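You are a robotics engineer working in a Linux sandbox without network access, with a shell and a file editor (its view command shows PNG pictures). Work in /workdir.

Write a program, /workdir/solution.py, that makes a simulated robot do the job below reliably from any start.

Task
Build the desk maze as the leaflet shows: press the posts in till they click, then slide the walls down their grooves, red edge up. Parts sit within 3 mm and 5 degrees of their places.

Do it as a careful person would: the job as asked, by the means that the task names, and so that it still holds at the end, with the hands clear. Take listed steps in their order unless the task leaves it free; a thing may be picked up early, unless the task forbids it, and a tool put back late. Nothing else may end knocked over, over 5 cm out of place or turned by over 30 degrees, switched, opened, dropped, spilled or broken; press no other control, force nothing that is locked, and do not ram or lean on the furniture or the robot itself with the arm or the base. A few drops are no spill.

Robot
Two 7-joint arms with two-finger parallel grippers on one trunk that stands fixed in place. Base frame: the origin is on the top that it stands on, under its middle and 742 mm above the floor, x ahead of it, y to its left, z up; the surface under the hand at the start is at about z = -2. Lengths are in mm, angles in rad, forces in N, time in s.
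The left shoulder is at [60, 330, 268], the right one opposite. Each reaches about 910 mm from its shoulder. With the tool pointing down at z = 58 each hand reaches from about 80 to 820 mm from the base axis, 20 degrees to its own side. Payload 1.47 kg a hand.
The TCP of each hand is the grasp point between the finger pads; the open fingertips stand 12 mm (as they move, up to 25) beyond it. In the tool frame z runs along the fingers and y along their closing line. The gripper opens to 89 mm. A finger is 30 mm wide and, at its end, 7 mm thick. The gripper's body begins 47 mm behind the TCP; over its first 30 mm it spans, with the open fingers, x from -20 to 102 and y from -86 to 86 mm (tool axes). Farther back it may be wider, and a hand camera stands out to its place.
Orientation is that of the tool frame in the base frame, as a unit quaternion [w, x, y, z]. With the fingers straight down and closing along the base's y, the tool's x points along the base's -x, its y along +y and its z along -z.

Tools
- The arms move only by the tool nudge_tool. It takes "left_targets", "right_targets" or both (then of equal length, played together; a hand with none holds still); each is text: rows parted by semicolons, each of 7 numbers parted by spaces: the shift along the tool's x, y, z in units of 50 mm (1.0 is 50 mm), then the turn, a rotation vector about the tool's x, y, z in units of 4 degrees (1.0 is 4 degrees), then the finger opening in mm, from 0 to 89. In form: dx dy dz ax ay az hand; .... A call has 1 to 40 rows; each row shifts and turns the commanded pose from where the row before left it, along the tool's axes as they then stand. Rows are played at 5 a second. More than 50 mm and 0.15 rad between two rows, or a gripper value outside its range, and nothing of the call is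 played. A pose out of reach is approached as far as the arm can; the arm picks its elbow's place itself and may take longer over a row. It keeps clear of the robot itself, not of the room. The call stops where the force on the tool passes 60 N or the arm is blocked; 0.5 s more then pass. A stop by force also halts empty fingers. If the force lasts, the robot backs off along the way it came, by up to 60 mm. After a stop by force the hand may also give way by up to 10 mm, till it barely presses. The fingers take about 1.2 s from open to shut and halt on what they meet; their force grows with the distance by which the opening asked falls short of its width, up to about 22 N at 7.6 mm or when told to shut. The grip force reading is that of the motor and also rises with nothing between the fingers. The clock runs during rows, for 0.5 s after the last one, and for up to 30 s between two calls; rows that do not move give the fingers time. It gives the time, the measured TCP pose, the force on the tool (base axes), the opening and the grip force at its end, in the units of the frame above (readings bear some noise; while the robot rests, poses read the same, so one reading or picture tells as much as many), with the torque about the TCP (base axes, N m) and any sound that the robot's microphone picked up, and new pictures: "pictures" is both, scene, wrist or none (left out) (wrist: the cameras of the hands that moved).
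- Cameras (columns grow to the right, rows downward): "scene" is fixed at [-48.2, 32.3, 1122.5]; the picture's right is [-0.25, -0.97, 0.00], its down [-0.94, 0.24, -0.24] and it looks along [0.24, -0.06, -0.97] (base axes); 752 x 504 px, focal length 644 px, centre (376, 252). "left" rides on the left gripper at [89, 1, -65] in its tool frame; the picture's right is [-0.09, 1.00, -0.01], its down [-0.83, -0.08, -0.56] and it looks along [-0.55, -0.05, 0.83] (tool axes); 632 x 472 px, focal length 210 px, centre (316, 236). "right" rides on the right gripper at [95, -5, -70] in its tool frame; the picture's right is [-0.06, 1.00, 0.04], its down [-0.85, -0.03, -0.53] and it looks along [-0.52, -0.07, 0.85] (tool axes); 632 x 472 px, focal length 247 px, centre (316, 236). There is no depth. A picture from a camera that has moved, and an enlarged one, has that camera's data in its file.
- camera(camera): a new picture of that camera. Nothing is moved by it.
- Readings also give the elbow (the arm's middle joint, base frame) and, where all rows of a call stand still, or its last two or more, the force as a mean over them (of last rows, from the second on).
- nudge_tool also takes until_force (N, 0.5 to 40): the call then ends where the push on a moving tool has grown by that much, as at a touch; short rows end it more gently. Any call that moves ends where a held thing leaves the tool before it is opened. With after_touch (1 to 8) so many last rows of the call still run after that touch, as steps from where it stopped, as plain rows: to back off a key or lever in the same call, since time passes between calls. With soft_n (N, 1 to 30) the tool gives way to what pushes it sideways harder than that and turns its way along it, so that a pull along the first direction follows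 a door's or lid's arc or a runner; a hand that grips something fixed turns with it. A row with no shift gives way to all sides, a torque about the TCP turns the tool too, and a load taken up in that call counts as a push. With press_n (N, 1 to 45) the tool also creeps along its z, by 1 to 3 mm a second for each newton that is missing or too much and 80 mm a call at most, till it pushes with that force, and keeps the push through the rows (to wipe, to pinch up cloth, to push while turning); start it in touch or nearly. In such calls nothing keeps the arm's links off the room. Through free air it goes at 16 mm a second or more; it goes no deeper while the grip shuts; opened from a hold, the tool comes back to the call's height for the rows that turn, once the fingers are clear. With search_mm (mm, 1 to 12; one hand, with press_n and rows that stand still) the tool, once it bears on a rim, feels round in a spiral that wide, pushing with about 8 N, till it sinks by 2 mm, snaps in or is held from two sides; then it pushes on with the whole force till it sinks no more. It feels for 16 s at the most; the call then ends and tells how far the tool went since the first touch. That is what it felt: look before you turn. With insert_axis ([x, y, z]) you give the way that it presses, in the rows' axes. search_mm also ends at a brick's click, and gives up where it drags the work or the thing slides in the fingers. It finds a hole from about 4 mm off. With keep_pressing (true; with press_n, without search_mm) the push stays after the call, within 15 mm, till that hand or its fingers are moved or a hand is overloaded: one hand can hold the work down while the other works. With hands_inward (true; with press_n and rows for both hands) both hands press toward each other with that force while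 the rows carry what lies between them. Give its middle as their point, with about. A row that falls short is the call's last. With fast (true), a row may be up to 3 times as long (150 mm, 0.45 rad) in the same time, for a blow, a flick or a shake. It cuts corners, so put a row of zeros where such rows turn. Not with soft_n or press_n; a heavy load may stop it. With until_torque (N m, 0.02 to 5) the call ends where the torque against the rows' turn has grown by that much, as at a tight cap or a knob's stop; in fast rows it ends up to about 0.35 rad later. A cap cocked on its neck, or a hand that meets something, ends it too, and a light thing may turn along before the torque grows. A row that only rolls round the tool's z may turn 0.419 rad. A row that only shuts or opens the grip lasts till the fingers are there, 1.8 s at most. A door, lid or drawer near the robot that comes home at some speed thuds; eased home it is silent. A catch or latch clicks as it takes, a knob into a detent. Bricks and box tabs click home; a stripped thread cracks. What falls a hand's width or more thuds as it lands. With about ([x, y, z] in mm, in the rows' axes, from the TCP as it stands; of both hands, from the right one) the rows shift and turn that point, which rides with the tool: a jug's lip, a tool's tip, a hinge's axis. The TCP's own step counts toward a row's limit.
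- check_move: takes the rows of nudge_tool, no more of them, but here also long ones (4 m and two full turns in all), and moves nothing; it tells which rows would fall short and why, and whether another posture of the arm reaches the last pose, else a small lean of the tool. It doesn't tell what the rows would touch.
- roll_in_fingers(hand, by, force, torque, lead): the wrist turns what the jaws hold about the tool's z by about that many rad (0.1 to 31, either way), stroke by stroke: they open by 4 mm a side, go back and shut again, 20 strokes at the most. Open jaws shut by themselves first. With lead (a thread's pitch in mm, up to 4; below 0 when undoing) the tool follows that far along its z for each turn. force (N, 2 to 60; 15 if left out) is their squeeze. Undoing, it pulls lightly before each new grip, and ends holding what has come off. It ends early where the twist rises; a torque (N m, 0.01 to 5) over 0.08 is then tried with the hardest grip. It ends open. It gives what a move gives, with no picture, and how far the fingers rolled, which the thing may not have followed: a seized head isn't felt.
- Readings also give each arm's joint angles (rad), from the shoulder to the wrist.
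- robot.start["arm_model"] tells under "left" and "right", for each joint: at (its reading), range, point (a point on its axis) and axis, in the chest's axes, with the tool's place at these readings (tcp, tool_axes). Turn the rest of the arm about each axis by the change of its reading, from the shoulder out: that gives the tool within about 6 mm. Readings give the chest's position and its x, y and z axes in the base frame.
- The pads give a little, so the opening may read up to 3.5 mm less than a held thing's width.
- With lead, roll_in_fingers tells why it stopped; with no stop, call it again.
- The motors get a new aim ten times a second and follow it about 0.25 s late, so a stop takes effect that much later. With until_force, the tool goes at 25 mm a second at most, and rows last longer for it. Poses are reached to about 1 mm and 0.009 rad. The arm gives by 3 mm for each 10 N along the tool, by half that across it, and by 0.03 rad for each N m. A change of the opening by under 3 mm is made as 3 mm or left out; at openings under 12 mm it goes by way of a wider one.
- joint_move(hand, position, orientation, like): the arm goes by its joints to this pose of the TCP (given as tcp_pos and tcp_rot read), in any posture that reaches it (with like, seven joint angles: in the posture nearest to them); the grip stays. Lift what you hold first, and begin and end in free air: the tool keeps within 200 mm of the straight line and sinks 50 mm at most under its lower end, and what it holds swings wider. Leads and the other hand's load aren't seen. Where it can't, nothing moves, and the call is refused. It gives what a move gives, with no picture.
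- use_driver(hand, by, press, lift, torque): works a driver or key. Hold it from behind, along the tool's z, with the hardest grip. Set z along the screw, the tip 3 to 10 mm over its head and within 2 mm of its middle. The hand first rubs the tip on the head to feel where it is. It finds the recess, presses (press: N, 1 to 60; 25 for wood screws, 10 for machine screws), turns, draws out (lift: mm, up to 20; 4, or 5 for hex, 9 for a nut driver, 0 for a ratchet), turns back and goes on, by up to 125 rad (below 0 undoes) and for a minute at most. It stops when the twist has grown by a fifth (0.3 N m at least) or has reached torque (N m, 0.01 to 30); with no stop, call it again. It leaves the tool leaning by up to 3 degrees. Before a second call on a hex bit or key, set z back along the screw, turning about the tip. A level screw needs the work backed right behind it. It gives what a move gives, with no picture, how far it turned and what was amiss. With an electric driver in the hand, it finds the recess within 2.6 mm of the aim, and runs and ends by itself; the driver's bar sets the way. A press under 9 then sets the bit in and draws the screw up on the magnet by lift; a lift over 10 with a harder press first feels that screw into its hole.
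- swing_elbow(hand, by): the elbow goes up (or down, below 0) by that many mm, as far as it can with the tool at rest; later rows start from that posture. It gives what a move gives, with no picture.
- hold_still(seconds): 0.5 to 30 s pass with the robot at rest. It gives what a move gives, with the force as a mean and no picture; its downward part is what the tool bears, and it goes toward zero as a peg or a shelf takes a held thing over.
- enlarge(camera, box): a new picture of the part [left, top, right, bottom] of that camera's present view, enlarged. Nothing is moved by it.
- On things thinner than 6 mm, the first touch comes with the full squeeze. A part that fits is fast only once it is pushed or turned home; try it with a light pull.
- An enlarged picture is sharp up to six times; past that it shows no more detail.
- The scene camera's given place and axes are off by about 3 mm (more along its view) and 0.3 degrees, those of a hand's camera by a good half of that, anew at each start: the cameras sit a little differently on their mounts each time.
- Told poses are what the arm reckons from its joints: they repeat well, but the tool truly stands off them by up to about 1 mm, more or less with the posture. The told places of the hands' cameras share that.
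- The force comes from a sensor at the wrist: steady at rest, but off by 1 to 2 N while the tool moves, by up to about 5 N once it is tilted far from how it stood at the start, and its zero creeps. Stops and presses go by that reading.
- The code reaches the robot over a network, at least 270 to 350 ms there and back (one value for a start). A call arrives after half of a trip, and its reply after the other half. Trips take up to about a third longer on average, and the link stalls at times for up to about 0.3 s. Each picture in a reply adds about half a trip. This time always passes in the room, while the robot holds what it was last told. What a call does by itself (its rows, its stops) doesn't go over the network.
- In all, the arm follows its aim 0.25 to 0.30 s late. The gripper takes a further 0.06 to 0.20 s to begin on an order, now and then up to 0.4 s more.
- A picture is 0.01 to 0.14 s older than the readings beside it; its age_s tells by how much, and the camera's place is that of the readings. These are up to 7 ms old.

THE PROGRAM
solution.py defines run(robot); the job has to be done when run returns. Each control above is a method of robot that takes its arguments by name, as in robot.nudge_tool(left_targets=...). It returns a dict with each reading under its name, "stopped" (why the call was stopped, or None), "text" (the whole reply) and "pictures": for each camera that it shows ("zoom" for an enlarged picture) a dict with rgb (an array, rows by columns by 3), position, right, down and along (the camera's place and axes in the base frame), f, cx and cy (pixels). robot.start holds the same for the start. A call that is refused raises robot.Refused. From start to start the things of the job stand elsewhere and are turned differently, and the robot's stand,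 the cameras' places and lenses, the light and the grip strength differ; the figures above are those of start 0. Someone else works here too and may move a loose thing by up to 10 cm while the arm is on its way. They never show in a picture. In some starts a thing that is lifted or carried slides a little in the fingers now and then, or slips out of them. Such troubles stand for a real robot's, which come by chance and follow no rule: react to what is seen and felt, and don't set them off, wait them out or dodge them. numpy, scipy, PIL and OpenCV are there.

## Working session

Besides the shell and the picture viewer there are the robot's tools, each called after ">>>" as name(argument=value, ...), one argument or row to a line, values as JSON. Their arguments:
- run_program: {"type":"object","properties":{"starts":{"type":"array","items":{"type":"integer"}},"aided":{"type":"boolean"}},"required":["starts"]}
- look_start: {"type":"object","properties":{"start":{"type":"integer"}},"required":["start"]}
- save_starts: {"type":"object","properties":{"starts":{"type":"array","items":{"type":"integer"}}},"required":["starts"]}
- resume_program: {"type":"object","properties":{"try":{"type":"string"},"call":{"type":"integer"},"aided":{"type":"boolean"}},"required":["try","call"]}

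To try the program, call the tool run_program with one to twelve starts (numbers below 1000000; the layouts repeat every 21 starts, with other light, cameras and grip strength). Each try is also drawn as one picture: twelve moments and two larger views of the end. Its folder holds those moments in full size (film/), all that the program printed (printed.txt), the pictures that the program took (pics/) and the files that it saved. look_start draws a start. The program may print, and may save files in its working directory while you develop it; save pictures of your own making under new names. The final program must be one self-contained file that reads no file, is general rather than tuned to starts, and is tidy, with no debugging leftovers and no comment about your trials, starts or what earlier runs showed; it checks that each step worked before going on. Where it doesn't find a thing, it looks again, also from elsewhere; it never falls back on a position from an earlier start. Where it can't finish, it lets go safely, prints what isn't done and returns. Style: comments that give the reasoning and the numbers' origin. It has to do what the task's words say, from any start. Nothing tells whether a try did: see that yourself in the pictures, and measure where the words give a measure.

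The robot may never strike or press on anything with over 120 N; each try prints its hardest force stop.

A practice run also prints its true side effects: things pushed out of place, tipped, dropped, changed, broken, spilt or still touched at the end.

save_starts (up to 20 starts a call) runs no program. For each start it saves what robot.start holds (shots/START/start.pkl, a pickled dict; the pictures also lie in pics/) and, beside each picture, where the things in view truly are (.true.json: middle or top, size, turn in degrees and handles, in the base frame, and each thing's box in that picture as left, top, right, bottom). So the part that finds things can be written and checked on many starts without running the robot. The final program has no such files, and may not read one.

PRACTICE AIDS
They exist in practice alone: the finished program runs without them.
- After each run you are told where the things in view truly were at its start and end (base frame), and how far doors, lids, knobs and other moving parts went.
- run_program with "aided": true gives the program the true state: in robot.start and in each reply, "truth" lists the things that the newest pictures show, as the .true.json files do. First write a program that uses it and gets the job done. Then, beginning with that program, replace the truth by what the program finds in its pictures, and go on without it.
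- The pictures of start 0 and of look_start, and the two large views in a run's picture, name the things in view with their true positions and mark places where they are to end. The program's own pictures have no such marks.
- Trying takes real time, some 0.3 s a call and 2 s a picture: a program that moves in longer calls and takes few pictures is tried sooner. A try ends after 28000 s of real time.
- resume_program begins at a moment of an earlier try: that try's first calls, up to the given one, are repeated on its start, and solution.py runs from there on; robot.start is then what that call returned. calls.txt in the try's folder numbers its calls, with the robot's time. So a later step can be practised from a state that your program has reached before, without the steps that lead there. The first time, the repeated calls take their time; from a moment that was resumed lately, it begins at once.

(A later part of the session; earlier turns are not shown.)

```bash
cd /workdir/src; wc -l *.py; cat p8*.py
```

```text
   189 p1_base.py
   119 p2_view.py
   205 p3_board.py
   249 p4_parts.py
   263 p5_arm.py
   159 p6_desk.py
   325 p7_plan.py
   676 p8_build.py
  2185 total


# ---------------------------------------------------------------------------- the job

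# Places from which to search the table, to either side of the board and in its axes.
SEARCH_GRID = (70, -20), (110, 150), (330, 60), (300, -140), (130, -220), (500, 120), (500, -140)


class Builder:
    """Carries out the job step by step, looking and feeling as it goes."""

    def __init__(self, robot):
        self.arms = {hand: Arm(robot, hand) for hand in HANDS}
        self.planner = Planner(self.arms)
        self.desk = None
        self.plan = []
        self.losses = []  # places near which a part was last known to be
        self.searches = self.sweeps = 0  # of single places, and of the whole table in vain
        self.let_downs = []  # poses of suspects that were no parts
        self.unchecked = None  # (arm, pose) of a part that is going in, or has just gone in
        self.went_home = False  # whether that part was heard or felt to go home

    # Getting about

    def lift(self, arm, height, step=40.0):
        """Raise a hand. If some part of the robot is in the way, step aside so that the next try finds room."""
        try:
            arm.rise(height - arm.tool[2, 3], step)
        except Blocked:
            outward = bearing(arm.tool[:3, 3] - arm.chain.shoulder)
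            for reach, swerve in itertools.product((40, 80, 20), (0, 45, -45, 90, -90, 135, -135, 180)):
                way = apply(turn(z=outward + swerve * DEG), (reach, 0, height - arm.tool[2, 3]))
                stages = [shift(*k * way) @ arm.tool for k in (0.25, 0.5, 0.75, 1)]
                room = clearance(sum(map(arm.solids, stages), []), self.desk.things() + self.desk.stand)
                if room > 0 and arm.reaches(stages[-1]):
                    with contextlib.suppress(Blocked):
                        arm.glide(stages[-1], step)
                        break
            raise

    def travel(self, arm, tool, joints):
        """Bring a hand to a pose in free air."""
        near = arm.stands_like(joints, 0.3) and apart(arm.tool, tool) < 40
        if self.desk is None:  # before the survey the hands stay high
            arm.swing(tool, joints)
        elif near:
            arm.glide(tool)
        else:
            start, end, last = self.planner.route(arm, tool, joints)
            if start[2, 3] > arm.tool[2, 3] + 5:
                self.lift(arm, start[2, 3])
            arm.swing(end, last)
            if end[2, 3] > tool[2, 3] + 1:
                arm.glide(tool)

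    def rest(self, arm, number=0):
        tool, joints = self.planner.rests[arm.hand][number]
        if not arm.stands_like(joints, 0.3) or np.linalg.norm((tool - arm.tool)[:3, 3]) > 10:
            self.travel(arm, tool, joints)

    def go(self, way):
        arm, other = way.arm, self.arms[OTHER[way.arm.hand]]
        rising = [solid for up in (0, 80, 160) for solid in arm.solids(shift(z=up) @ arm.tool)]
        if clearance(rising, self.planner.resting[other.hand][way.rest]) < 15 and apart(arm.tool, way.hover) > 40:
            self.rest(arm)  # or the other hand would hem it in
        self.rest(other, way.rest)
        self.travel(arm, way.hover, way.joints)

    def look_from(self, arm, tool):
        """A picture from a pose well above the table, or None if the arm cannot get there."""
        joints = arm.chain.posture(tool)
        if joints is None:
            return None
        self.travel(arm, tool, joints)
        return arm.look()

    # Finding things

    def survey(self):
        """Find the board, calibrate the cameras on it, and take note of all else."""
        for arm in self.arms.values():
            arm.grip(WIDE)
            if arm.tool[2, 3] < 290:
                arm.rise(300 - arm.tool[2, 3])
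            self.rest(arm)
        views, board = [], None
        # Each hand looks over its half of the table, inward and outward; then again from elsewhere.
        for ahead, height in ((300, 300), (350, 260), (320, 340)):
            for hand, arm in self.arms.items():
                for aside, heading in ((430, -90), (200, -90), (380, 100)):
                    tool = downward((ahead, SIDE[hand] * aside, height), SIDE[hand] * heading * DEG)
                    views += filter(None, [self.look_from(arm, tool)])
                self.rest(arm)
            sightings = [(find_board(view, BOARD_THICK), view) for view in views]
            sightings = [(apart(guess.frame, view.frame), guess) for guess, view in sightings if guess]
            if sightings:
                board = min(sightings, key=lambda sighting: sighting[0])[1]
                break
        if board is None:
            raise Trouble("the board is not to be found")
        board = self.retry(lambda attempt: self.calibrate(board, views, attempt))
        self.desk = self.planner.desk = Desk(board, [arm.chain.shoulder for arm in self.arms.values()], views)
        for view in views:
            self.desk.notice(view, view.on_level(view.centre, view.eye[2] / 2), 380)
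        self.plan = self.retry(self.read_leaflet)

    @staticmethod
    def retry(step, attempts=4):
        for attempt in range(attempts - 1):
            try:
                return step(attempt)
            except Trouble as trouble:
                print(f"Trying again: {trouble}")
        return step(attempts - 1)

    def calibrate(self, board, views, attempt):
        """Each hand sees the board from three places and feels its height; all views are then mended."""
        close, touched = [], {}
        for hand, arm in self.arms.items():
            self.rest(self.arms[OTHER[hand]])
            heading = bearing(board.frame[:3, 3] - arm.chain.shoulder) + SIDE[hand] * (0.8 + 0.1 * attempt)
            for along, about in ((-90, 0), (90, 0), (0, np.pi)):
                place = apply(board.frame, (SIDE[hand] * along, -10, 160 + 15 * attempt))
                close += filter(None, [self.look_from(arm, downward(place, heading + about))])
            arm.grip(30)
            arm.rise(board.z + fingertip(30) + 22 - arm.tool[2, 3])
            if arm.touch_down(50, force=3.0, step=2.0) < 2:
                raise Trouble("the board is not to be felt")
            touched[hand] = arm.told[2, 3] - fingertip(30)
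            arm.opening = WIDE
            arm.rise(200)
        board, corrections = calibrate(close, board, touched)
        views += close
        for hand, arm in self.arms.items():
            arm.offset, arm.mount = corrections[hand]
        for view in views:
            view.frame = corrections[view.hand][0] @ view.told @ corrections[view.hand][1]
        log("board", board.numbers, touched, [(a.offset[:3, 3], a.mount[:3, 3]) for a in self.arms.values()])
        return board

    def read_leaflet(self, attempt):
        """The walls of the leaflet's plan, in the order of its steps."""
        sheet, bounds = self.desk.leaflet
        arm = self.arms[HANDS[(attempt + 1) % 2]]
        self.rest(self.arms[OTHER[arm.hand]])
        place = self.desk.board.frame @ shift(70 - 25 * attempt, 70, 250)
        self.look_from(arm, downward(place[:3, 3], self.desk.board.yaw + np.pi / 2, -0.55))
        middle = bounds.mean(0)
        for across, up in ((1, 0), (0, 0), (1, 1), (0, 1)):  # quarter by quarter, till the plan shows
            quarter = box((middle[0], bounds[across, 0]), (middle[1], bounds[up, 1]), 0)
            try:
                walls = read_plan(arm.look(apply(sheet, corners(quarter))), sheet)
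            except Trouble:
                continue
            if all(edge in walls for edge in EDGES if leaflet_step(edge) > 3):  # a maze is closed all round
                log("plan", [w for w in walls if leaflet_step(w) == 3])
                return sorted(walls, key=leaflet_step)
        raise Trouble("the leaflet's plan is not to be read")

    def look_over(self, point, height=230):
        """Bring a camera over a place on the table, from another side than last time; returns its arm or None."""
        self.searches += 1
        way = self.planner.viewpoint(point, height, 2.4 * self.searches)
        if way:
            self.go(way)
            way.arm.grip(WIDE)
        return way and way.arm

    def search(self, kind, point):
        """Look for parts around a place. While one is missing, all that is white gets a closer look."""
        desk, point = self.desk, np.r_[point[:2], self.desk.board.table]
        arm = self.look_over(point)
        if arm is None:
            return
        view = arm.look()
        desk.notice(view, point, 260)
        needed = len(NODES if kind == "post" else self.plan) - len(desk.built[kind])
        log("search", kind, point, needed, len(desk.parts(kind)), [f[:2, 3] for f in desk.suspects(view, kind, point)], pic=(view, desk.shapes[kind], pose(point), _dump(self)))
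        suspects = [frame for frame in desk.suspects(view, kind, point)
                    if sum(apart(frame, other) < 12 for other in self.let_downs) < 2 + self.sweeps]
        for frame in suspects[:4]:
            if len(desk.parts(kind)) < needed or desk.level(frame[:3, 3]) == desk.board.z:
                part = Part(desk.shapes[kind], frame)
                if self.examine(arm, part):
                    desk.loose.append(part)
                else:
                    self.let_downs.append(frame)

    def find_board_again(self):
        """Measure the board's place anew by its posts' red tops, in case it has been pushed."""
        old = self.desk.board
        arm = self.look_over(old.frame[:3, 3], 260)
        view = arm and arm.look()
        guess = view and find_board(view, old.z)
        guess = Board(*guess.numbers[:4], old.scale) if guess else old
        tops = [(node, find_mark(view, guess, node, True)) for node in self.desk.built["post"] if view]
        tops = [(node, top) for node, top in tops if top is not None]
        if len(tops) >= 3:
            def placed(x):
                return Board(x[0], x[1], old.z, x[2], old.scale)

            self.desk.board = placed(least_squares(
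                lambda x: np.ravel([(placed(x).at(node)[:3, 3] - top)[:2] for node, top in tops]),
                guess.numbers[[0, 1, 3]], loss="soft_l1").x)
            log("board again", self.desk.board.numbers)

    def examine(self, arm, part):
        """Find a part's exact pose in an enlarged picture; returns whether it is there."""
        desk, shape = self.desk, part.shape
        view = arm.look(apply(part.frame, corners(grown(part.solid, 8 + shape.size.max() / 5)[1])))
        others = desk.kit(but=part)
        screens = [*others, *desk.stand, *desk.back, desk.leaflet]
        frame, share = locate_part(view, shape, part.frame, desk.levels_near(part.frame), screens)
        log("examine", shape.kind, frame[:3, 3], (frame - part.frame)[:3, 3], frame[2, :3], share, pic=(view, shape, frame, part.frame, np.eye(4), desk.levels_near(part.frame), screens))
        # One camera tells distance poorly, so what is in line with a known part of this kind is that part.
        twins = [unit(other[:3, 3] - view.eye) for other, bounds in others if bounds is shape.bounds]
        if (share < FITS or view.shows(apply(frame, shape.points), screens).mean() < 0.4
                or clearance([(frame, shape.bounds)], others) < -8
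                or any(np.linalg.norm(np.cross(ray, frame[:3, 3] - view.eye)) < 7 for ray in twins)):
            return False
        part.frame, part.distance = frame, 0.0
        return True

    def confirm(self, arm, part):
        """Measure a part's pose from close by, or strike it off the list."""
        if not (arm and self.examine(arm, part)):
            self.desk.loose.remove(part)
            self.desk.dismissed.append(part.frame)
            self.losses.append(part.frame[:3, 3])
            raise Trouble(f"there is no {part.shape.kind} where one was seen")

    def inspect(self, arm, also=(), too_high=None):
        """Measure how the part sits in the hand, in a picture that shows the points `also` too.

        One camera tells distance poorly. A touch that has shown the part to be lower
        than thought by `too_high` settles it.
        """
        shape, tool = arm.part.shape, arm.tool
        guess, axes, spread = tool @ arm.held, tool[:3, :3], (1.4, 1.4, 1.4, 0.005, 0.02, 0.01)
        view = arm.look([*apply(guess, corners(grown(arm.part.solid, 7)[1])), *also])
        ray = unit(guess[:3, 3] - view.eye)
        if too_high is not None:
            guess, spread = shift(*(-too_high * ray / ray[2])) @ guess, (3, 1.4, 0.1, 0.005, 0.08, 0.01)
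            axes = np.column_stack([np.cross(tool[:3, 1], UP), tool[:3, 1], UP])
        frame, share = fit_part(view, shape, [guess], axes, spread)
        log("inspect", shape.kind, (inverse(tool) @ frame - arm.held)[:3, 3], rotation_vector(inverse(tool) @ frame @ inverse(arm.held)) / DEG, share, pic=(view, shape, frame, guess, tool))
        if too_high is None and share < 0.75:  # it may have slid or turned between the pads
            guesses = [nudged(guess, axes, np.r_[depth * ray @ axes * (1, 0, 1), 0, pitch, 0])
                       for depth in (0, -8, 8) for pitch in np.arange(-60, 61, 6) * DEG]
            slid, support = fit_part(view, shape, guesses, axes, (16, 1.4, 16, 0.005, 0.1, 0.01), tries=3)
            # Seen nearly end on, a wall has poses that look alike; one that has it slide upward needs more proof.
            pad = apply(tool, (0, 0, fingertip(WIDTH) - 9))
            unlikely = shape.kind == "wall" and apply(slid @ inverse(guess), pad)[2] > pad[2] + 0.5
            if support > share + (0.25 if unlikely else 0.1):
                frame, share = slid, support
                log("SLID", shape.kind, (inverse(tool) @ frame - arm.held)[:3, 3], rotation_vector(inverse(tool) @ frame @ inverse(arm.held)) / DEG, share, pic=(view, shape, frame, guess, tool))
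        if share < 0.45:
            raise Trouble(f"the {shape.kind} in the {arm.hand} hand is not to be made out")
        arm.held = inverse(tool) @ frame
        return view

    def around(self, node):
        """Points that frame a socket, or the top of the post in it."""
        return apply(self.desk.board.at(node, HEIGHT * (node in self.desk.built["post"])), corners(box(28, 28, 0)))

    def sight(self, view, node):
        """How far a socket, or the post in it, is from where it should be."""
        mark = find_mark(view, self.desk.board, node, node in self.desk.built["post"])
        if mark is None:
            log("unseen", node, pic=(view, self.desk.shapes["post"], self.desk.seat("post", node)))
            raise Lost(f"the place {node} of the board is not to be seen")
        return (mark - self.desk.board.at(node)[:3, 3]) * (1, 1, 0)

    # Handling parts

    def choose(self, parts, place):
        """The part that is easiest to take: (part, Approach, Grasp), or None."""
< truncated lines 288-400 >
...tool)[:3, 3])
        if not -3.5 < arm.width - width < 1.5:  # the pads give by up to 3.5 mm
            arm.grip(opening)
            part.distance = np.inf
            raise Trouble(f"the fingers have missed the {part.shape.kind}")
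        self.desk.loose.remove(part)
        missed = (inverse(arm.tool) @ tool)[:3, 3]
        arm.part, arm.held = part, shift(missed[0], 0, missed[2]) @ held
        if (aside := self.desk.way_out(part)).any():
            arm.glide(shift(*aside[:2], 3) @ arm.offset @ arm.aim, step=5.0)
        arm.rise(way.hover[2, 3] - arm.tool[2, 3], step=20)

    def hand_over(self, giver, ways):
        taker = ways[1].arm
        self.travel(giver, ways[0].tool, ways[0].joints)
        self.inspect(giver)
        options = [giver.tool @ relative for _, relative in handovers(giver.part.shape, giver.held, giver.width)]
        target = next((tool for tool in options if alike(ways[1].tool, tool, 0.25)), None)
        if target is None:
            return  # the part has shifted so much that this has to be planned anew
        width = np.ptp(giver.part.shape.bounds[:, 1])
        taker.grip(width + 2 * GAP)
        self.travel(taker, target @ shift(z=-STAND_OFF), ways[1].joints)
        taker.glide(target @ shift(z=-22), step=12)
        taker.glide(target, step=4, until_force=5.0)
        if np.linalg.norm((taker.tool - target)[:3, 3]) > 2.5:
            taker.back_off()
            raise Trouble("the hands have touched")
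        taker.grip(0)
        log("taken", taker.width, (inverse(target) @ taker.tool)[:3, 3], rotation_vector(inverse(target) @ taker.tool) / DEG)
        if not -3.5 < taker.width - width < 1.5:
            taker.grip(width + 2 * GAP)
            taker.back_off()
            raise Trouble("the second hand has missed the part")
        taker.part, taker.held = giver.part, squared(giver.part.shape, inverse(taker.tool) @ giver.tool @ giver.held)
        giver.release()
        giver.back_off()

    def set_down(self, arm):
        """Put the held part on a free spot of the table."""
        way = self.planner.free_spot(arm)
        log("set down", way.tool[:3, 3])
        self.go(way)
        arm.glide(shift(z=25) @ way.tool)
        arm.touch_down(25, force=3.0, step=1.5)
        part = Part(arm.part.shape, way.tool @ arm.held)
        part.failures[arm.hand] = arm.part.failures[arm.hand] + 0.4  # in time, the other hand gets its turn
        self.desk.loose.append(part)
        arm.release()
        arm.rise(way.hover[2, 3] - arm.tool[2, 3], step=20)

    def lower(self, arm, seat, rim):
        """Feel the held part down into its seat, `rim` mm deep. If it stays out, it is kept in hand.

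        There is under 1 mm of play. The joints' friction leaves the part off by as much,
        and the camera, along its line of sight, by up to 3 mm. Where the part lands on the
        rim, the first of these errors is read off and mended, and the second is tried out.
        """
        self.unchecked, arm.clicked, idle = (arm, seat), False, arm.force
        arm.touch_down(arm.over(seat) + 2, force=4.0, step=2.5)
        log("lowered", (arm.tool @ arm.held - seat)[:3, 3] @ seat[:3, :3], arm.force)
        for trial in (0, 0.8, -0.8, 1.7, -1.7, 2.6, -2.6):
            if arm.over(seat) > rim - 2.5 and arm.width > WIDTH / 3:
                error = (arm.tool @ arm.held - seat)[:2, 3]
                arm.glide(shift(*(trial * seat[:2, 0] - error), 4) @ arm.offset @ arm.aim, step=4.0)
                arm.touch_down(arm.over(seat) + 2, force=4.0, step=2.5)
                log("lowered again", trial, (arm.tool @ arm.held - seat)[:3, 3] @ seat[:3, :3], arm.force)
        if not arm.clicked and 2 < arm.over(seat) < HEIGHT - 8:  # it rubs in the grooves or on the peg's taper
            arm.touch_down(arm.over(seat) + 4, force=11.0, step=2.5)
            log("lowered harder", (arm.tool @ arm.held - seat)[:3, 3] @ seat[:3, :3], arm.force)
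        if arm.clicked or arm.over(seat) < min(rim / 2, 8):
            return
        # A part that has jammed halfway is left to be pushed home: drawn out, it would take the board along.
        if arm.over(seat) > rim - 2.5 or not arm.clings(idle):
            self.unchecked = None
            raise Trouble(f"the {arm.part.shape.kind} does not go down")

    def press_post(self, way, seat, node):
        """Press the held post into a socket till it clicks."""
        arm, peg = way.arm, PEG * self.desk.board.scale
        # With the peg on the board just behind the socket, one picture gives the exact way between them.
        behind = shift(*(12 * np.cross(way.tool[:3, 1], UP) + peg * UP)) @ seat
        arm.glide(shift(z=25) @ behind @ inverse(arm.held), step=20)
        view = self.inspect(arm, self.around(node))
        if not alike(seat @ inverse(arm.held), way.tool, 0.1):
            raise Trouble("the post has turned in the fingers")
        self.sight(view, node)
        arm.glide(shift(z=8) @ behind @ inverse(arm.held), step=12)
        arm.touch_down(16, force=3.0, step=1.5)
        log("felt", arm.over(behind))
        if abs(arm.over(behind)) > 6:
            raise Trouble("the peg does not touch the board where it should")
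        off = self.sight(self.inspect(arm, self.around(node), too_high=arm.over(behind)), node)
        log("socket", node, arm.hand, off)
        self.desk.follow(off)
        seat = shift(*off) @ seat
        arm.rise(10)
        arm.settle(shift(z=peg + 2) @ seat @ inverse(arm.held))
        log("settled", (arm.tool @ arm.held - seat)[:3, 3], rotation_vector(arm.tool @ arm.held @ inverse(seat)) / DEG)
        self.lower(arm, seat, peg)
        for force in (18.0, 30.0, 42.0):  # no harder than it takes, and not once the post slides in the fingers
            if not arm.clicked and arm.over(seat) > -3:
                arm.press(max(arm.over(seat), 0) + 3, force)
                log("pressed", force, arm.clicked, (arm.tool @ arm.held - seat)[:3, 3], arm.force)
        self.went_home = arm.clicked
        arm.release()

    def slide_wall(self, way, seat, edge):
        """Slide the held wall down between two posts."""
        arm, board = way.arm, self.desk.board
        entry = shift(z=HEIGHT * board.scale + 2)
        # From 65 mm to the side the camera sees both posts past the wall and the fingers.
        aside = 65 * seat[:3, 1] * np.copysign(1, seat[:3, 1] @ (board.frame - seat)[:3, 3])
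        arm.glide(shift(*(aside + 23 * UP)) @ entry @ way.tool, step=20)
        self.inspect(arm)
        if not alike(seat @ inverse(arm.held), way.tool, 0.1):
            raise Trouble("the wall has turned in the fingers")
        near, far = sorted(edge, key=lambda node: -board.at(node)[:, 3] @ way.tool[:, 0])
        offs = {node: self.sight(arm.look(self.around(node)), node) for node in edge}
        span = (board.at(far) - board.at(near))[:3, 3]
        seat = swung(seat, board.at(near)[:3, 3], np.cross(span, offs[far] - offs[near]) / (span @ span))
        log("tops", edge, arm.hand, offs[near], offs[far])

        def second_look():
            """The wall's near end and its post are close together now, unless the one hides the other."""
            view = self.inspect(arm, self.around(near))
            view.screens.append((arm.tool @ arm.held, arm.part.shape.bounds))
            top = find_mark(view, board, near, True, reach=3.0)
            if top is not None:
                offs[near][:2] = top[:2] - board.at(near)[:2, 3]
            log("near", top is not None, offs[near])
            return shift(*offs[near]) @ entry @ seat @ inverse(arm.held)

        arm.settle(shift(*offs[near]) @ entry @ seat @ inverse(arm.held), second_look)
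        self.desk.follow(offs[near])
        seat = shift(*offs[near]) @ seat
        log("settled", (arm.tool @ arm.held - seat)[:3, 3] @ seat[:3, :3], rotation_vector(arm.tool @ arm.held @ inverse(seat)) / DEG @ seat[:3, :3])
        self.lower(arm, seat, HEIGHT * board.scale)
        self.went_home = abs(arm.over(seat)) < 1.5
        arm.release()

    def sits_right(self, view, kind, place):
        """Whether a view shows a part's red top at its place; seen aslant, one that stands proud is off."""
        board = self.desk.board
        if kind == "post":
            top = find_mark(view, board, place, True)
            log("sits", None if top is None else top - board.at(place, HEIGHT)[:3, 3])
            return top is not None and apart(pose(top), board.at(place)) < 2
        top = apply(self.desk.seat(kind, place), [board.scale * np.array([x, y, HEIGHT / 2])
                                                  for x in range(-38, 39, 4) for y in (-3, 0, 3)])
        columns, rows = view.project(top[view.shows(top)]).round().astype(int).T
        log("sits", len(rows), (redness(view.rgb[rows, columns]) > 0.35).sum())
        return len(rows) > 20 and (redness(view.rgb[rows, columns]) > 0.35).mean() > 0.9

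    def push_home(self, arm, kind, seat):
        """Press on a part's top with shut fingertips; returns whether they feel it at its height."""
        arm.grip(0)
        top = seat[:3, 3] + UP * self.desk.shapes[kind].bounds[1, 2]
        tool = downward(top, bearing(-arm.tool[:, 0])) @ shift(z=-fingertip(0))
        arm.glide(shift(z=HEIGHT) @ tool, step=15)
        height = arm.touch_down(HEIGHT + 5, force=3.0, step=2.0) - 5
        if height > -2:
            arm.press(height + 4, 42.0 if kind == "post" else 15.0)
            arm.rise(tool[2, 3] + max(height, 0) + 5 - (arm.offset @ arm.aim)[2, 3], step=10)
            height = arm.touch_down(arm.tool[2, 3] - tool[2, 3] + 5, force=3.0, step=2.0) - 5
        log("pushed", height)
        arm.rise(40)
        return abs(height) < 1.5

    def check(self, kind, place):
        """See that the part just let go of is home; press it home if it is not."""
        arm, seat = self.unchecked
        arm.rise(self.desk.board.z + HEIGHT + 65 - arm.tool[2, 3], step=15)
        view = arm.look(apply(seat, corners(grown((seat, self.desk.shapes[kind].bounds), 8)[1])))
        home = self.went_home and self.sits_right(view, kind, place) or self.push_home(arm, kind, seat)
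        self.unchecked, self.went_home = None, False
        if not home:
            self.losses.append(seat[:3, 3])
            raise Trouble(f"the {kind} has not gone home")
        self.desk.built[kind].append(place)

    def advance(self, kind, place):
        """Take the next step toward having a part at this place."""
        arm = next((arm for arm in self.arms.values() if arm.part), None)
        if self.unchecked:
            self.check(kind, place)
        elif arm is None:
            self.fetch(kind, place)
        elif arm.part.setbacks > 3:  # a new grip is worth a try
            self.set_down(arm)
        elif placing := self.planner.placing(arm, arm.part.shape, arm.held, place):
            self.go(placing[0])
            (self.press_post if kind == "post" else self.slide_wall)(*placing, place)
        elif meeting := self.planner.meeting(arm):
            self.rest(meeting[1].arm)
            self.hand_over(arm, meeting)
        else:
            self.set_down(arm)

    def recover(self):
        """After trouble: find out what the hands still hold, and lift them clear."""
        for arm in self.arms.values():
            if arm.part and self.unchecked:  # it may be fast in the board, which would come along
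                arm.release()
            elif arm.part:
                arm.rise(0, rest=4)
                arm.part.setbacks += 1
                if arm.width < WIDTH / 3:
                    print(f"A {arm.part.shape.kind} has slipped out of the {arm.hand} hand.")
                    self.losses += [arm.tool[:3, 3]] * 2  # worth a look from two sides
                    arm.release()
            if arm.tool[2, 3] < self.desk.board.table + HOVER - 20:
                self.lift(arm, self.desk.board.table + HOVER, step=15)

    def put(self, kind, place):
        """Keep at it until a part of this kind sits at its place."""
        trouble, self.sweeps = None, 0
        for _ in range(50):
            try:
                if trouble:
                    self.recover()
                if isinstance(trouble, Lost):
                    self.find_board_again()
                trouble = None
                self.advance(kind, place)
            except Trouble as error:
                trouble = error
                print(f"Trying again: {error}")
            if place in self.desk.built[kind]:
                log("BUILT", kind, place)
                return
            if sum(arm.knocks for arm in self.arms.values()) > 1:
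                raise Trouble("something that was not there before is in the hands' way")
            if self.sweeps > 3:
                break
        raise Trouble(f"the {kind} at {place} would not go in")

    def review(self):
        """Look the maze over from up to five sides; returns the walls that never show at their places."""
        amiss = self.plan
        for _ in range(5):
            if amiss and (arm := self.look_over(self.desk.board.frame[:3, 3], 200)):
                view = arm.look()
                amiss = [edge for edge in amiss if not self.sits_right(view, "wall", edge)]
                log("review", amiss)
        return amiss

    def build(self):
        self.survey()
        for node in SOCKETS:
            self.put("post", node)
        self.desk.loose, self.let_downs = self.desk.parts("wall"), []  # what else was taken for a post is none
        for edge in self.plan:
            self.put("wall", edge)
        for edge in self.review():  # walls are not locked in, so a later step may have knocked one out
            self.desk.built["wall"].remove(edge)
            self.losses.append(self.desk.seat("wall", edge)[:3, 3])
            self.put("wall", edge)

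    def finish(self):
        """Put down whatever is still held and take the hands away."""
        def clear(arm):
            if self.desk:
                self.recover()
            if arm.part:
                self.set_down(arm)
            self.rest(arm)

        for arm in sorted(self.arms.values(), key=lambda arm: arm.part is None):
            try:
                self.retry(lambda _: clear(arm))
            except Trouble as trouble:
                print(f"The {arm.hand} hand stays where it is: {trouble}")


def run(robot):
    builder = Builder(robot)
    try:
        builder.build()
        print("The maze is built.")
    except Exception as trouble:  # whatever it is, the hands still have to let go safely
        log("CRASH", __import__("traceback").format_exc()[-900:])
        built = builder.desk.built if builder.desk else {"post": [], "wall": []}
        print(f"Not finished: {trouble}.")
        print("Posts missing:", [node for node in SOCKETS if node not in built["post"]])
        print("Walls missing:", [edge for edge in builder.plan if edge not in built["wall"]] if builder.plan else "all")
    builder.finish()
```

```bash
cd /workdir/src; sed -n 284,402p p8*.py
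```

```text
                    best, limit = (part, *choice), min(part.cost, 3)
            if best:
                return best
        return None

    def drag(self, part):
        """Draw a part that is hemmed in toward the open, with the fingertips on its top."""
        dragging = self.planner.dragging(part)
        if dragging is None:
            self.desk.loose.sort(key=lambda other: other is part)  # the others go first
            raise Trouble(f"a {part.shape.kind} lies where no hand gets at it")
        way, by = dragging
        arm, legs = way.arm, int(np.linalg.norm(by) / 70) + 1
        log("drag", part.frame[:3, 3], by, arm.hand)
        arm.grip(0)
        self.go(way)
        arm.glide(shift(z=HEIGHT) @ way.tool, step=20)
        for _ in range(legs):  # the height is felt anew for each leg
            arm.touch_down(arm.tool[2, 3] - way.tool[2, 3] + 5, force=3.0, step=2.5)
            begin = arm.tool
            if begin[2, 3] > way.tool[2, 3] + 12:
                break
            arm.rise(-2)  # which makes some 5 N
            arm.glide(shift(*by / legs) @ arm.offset @ arm.aim, step=4.0, until_force=15.0)
            part.frame = shift(*(arm.tool - begin)[:2, 3]) @ part.frame
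            log("dragged", (arm.tool - way.tool)[:3, 3], arm.force)
            arm.rise(6)
            if apart(arm.tool, begin) < np.linalg.norm(by) / legs - 4:
                break
        arm.rise(way.hover[2, 3] - arm.tool[2, 3], step=20)

    def pull_board(self, by):
        """Draw the board a little away from the leaflet, with shut fingertips pressed on its front middle cell."""
        board = self.desk.board
        tools = [downward(board.at((1.5, 0.5))[:3, 3], board.yaw + k * np.pi / 2) @ shift(z=-fingertip(0))
                 for k in range(4)]
        ways = [self.planner.approach(arm, tool, 0) for arm in self.arms.values() for tool in tools]
        way = min(filter(None, ways), key=lambda way: way.cost, default=None)
        if way is None:
            raise Trouble("no hand gets at the board")
        arm = way.arm
        arm.grip(0)
        self.go(way)
        arm.glide(shift(z=HEIGHT + 10) @ way.tool, step=20)
        if arm.touch_down(HEIGHT + 15, force=3.0, step=2.0) < 8:
            arm.press(0, 25.0)
            arm.glide(shift(*-by * board.frame[:3, 1]) @ arm.offset @ arm.aim, step=2.0, until_force=30.0)
        log("pulled", by, (arm.tool - way.tool)[:3, 3], arm.force)
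        arm.rise(way.hover[2, 3] - arm.tool[2, 3], step=10)
        self.find_board_again()

    def fetch(self, kind, place):
        """Pick up a part of this kind for this place."""
        desk = self.desk
        grid = list(apply(desk.mat.plane, [(side * x, y, 0) for x, y in SEARCH_GRID for side in (1, -1)]))
        while self.losses or not desk.parts(kind):
            if not (self.losses or grid):
                desk.dismissed.clear()
                self.sweeps += 1
                raise Trouble(f"no {kind} is to be found")
            self.search(kind, (self.losses or grid).pop(0))
        # What lies on the board would be in the way, so it goes first.
        parts = [part for part in desk.parts(kind) if desk.level(part.frame[:3, 3]) == desk.board.z]
        parts = parts or desk.parts(kind)
        choice = self.choose(parts, place)
        if choice is None:
            self.confirm(self.look_over(parts[0].frame[:3, 3], HOVER + 20), parts[0])
            choice = self.choose(parts[:1], place)
        if choice is None:
            lacking = desk.cramped(parts[0])
            return self.pull_board(min(lacking, 30)) if lacking > 8 else self.drag(parts[0])
        part, way, grasp = choice
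        for _ in range(3):  # a close look may call for another grasp, which needs its own look
            arm = way.arm
            log("fetch", kind, part.frame[:3, 3], arm.hand, way.cost, grasp, way.rest, way.joints)
            try:
                self.go(way)
                arm.grip(max(arm.opening, 50))
                desk.notice(arm.look(), part.frame[:3, 3], 130)
                self.confirm(arm, part)
                choice = self.planner.pick(part, place, 20, hovering=True)
                if choice is None:
                    raise Trouble(f"there is no room to grasp a {kind}")
                way, grasp = choice
                if way.arm is arm and arm.stands_like(way.joints):
                    return self.take(part, way, grasp)
            except Trouble:
                part.failures.update({arm.hand: 0.4, (arm.hand, grasp): 2, **dict.fromkeys(enumerate(grasp), 0.3)})
                raise
        raise Trouble(f"no grasp on a {kind} stands up to a second look")

    def take(self, part, way, grasp):
        arm = way.arm
        tool, opening, width, held = grasp_pose(part, grasp)
        log("take", arm.hand, way.cost, grasp, way.rest)
        self.rest(self.arms[OTHER[arm.hand]], way.rest)
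        arm.grip(opening)
        if not arm.reaches(tool):
            raise Trouble(f"the {arm.hand} hand cannot get down to a {part.shape.kind}")
        # Fast to just over the tallest things, then slowly: a finger that lands hard on a post wedges in its groove.
        arm.settle(shift(z=self.desk.level(part.frame[:3, 3]) + 1.1 * HEIGHT + 42 - tool[2, 3]) @ tool)
        short = arm.touch_down(arm.tool[2, 3] - tool[2, 3], force=4.0, step=2.0)
        if short > 3.5:
            part.distance, part.bumps = np.inf, min(part.bumps + 1, 2)
            raise Trouble("the fingers came down on something")
        arm.grip(0)
        log("gripped", short, arm.width, width, (arm.tool - tool)[:3, 3])
        if not -3.5 < arm.width - width < 1.5:  # the pads give by up to 3.5 mm
            arm.grip(opening)
            part.distance = np.inf
            raise Trouble(f"the fingers have missed the {part.shape.kind}")
        self.desk.loose.remove(part)
        missed = (inverse(arm.tool) @ tool)[:3, 3]
        arm.part, arm.held = part, shift(missed[0], 0, missed[2]) @ held
        if (aside := self.desk.way_out(part)).any():
            arm.glide(shift(*aside[:2], 3) @ arm.offset @ arm.aim, step=5.0)
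        arm.rise(way.hover[2, 3] - arm.tool[2, 3], step=20)

    def hand_over(self, giver, ways):
```

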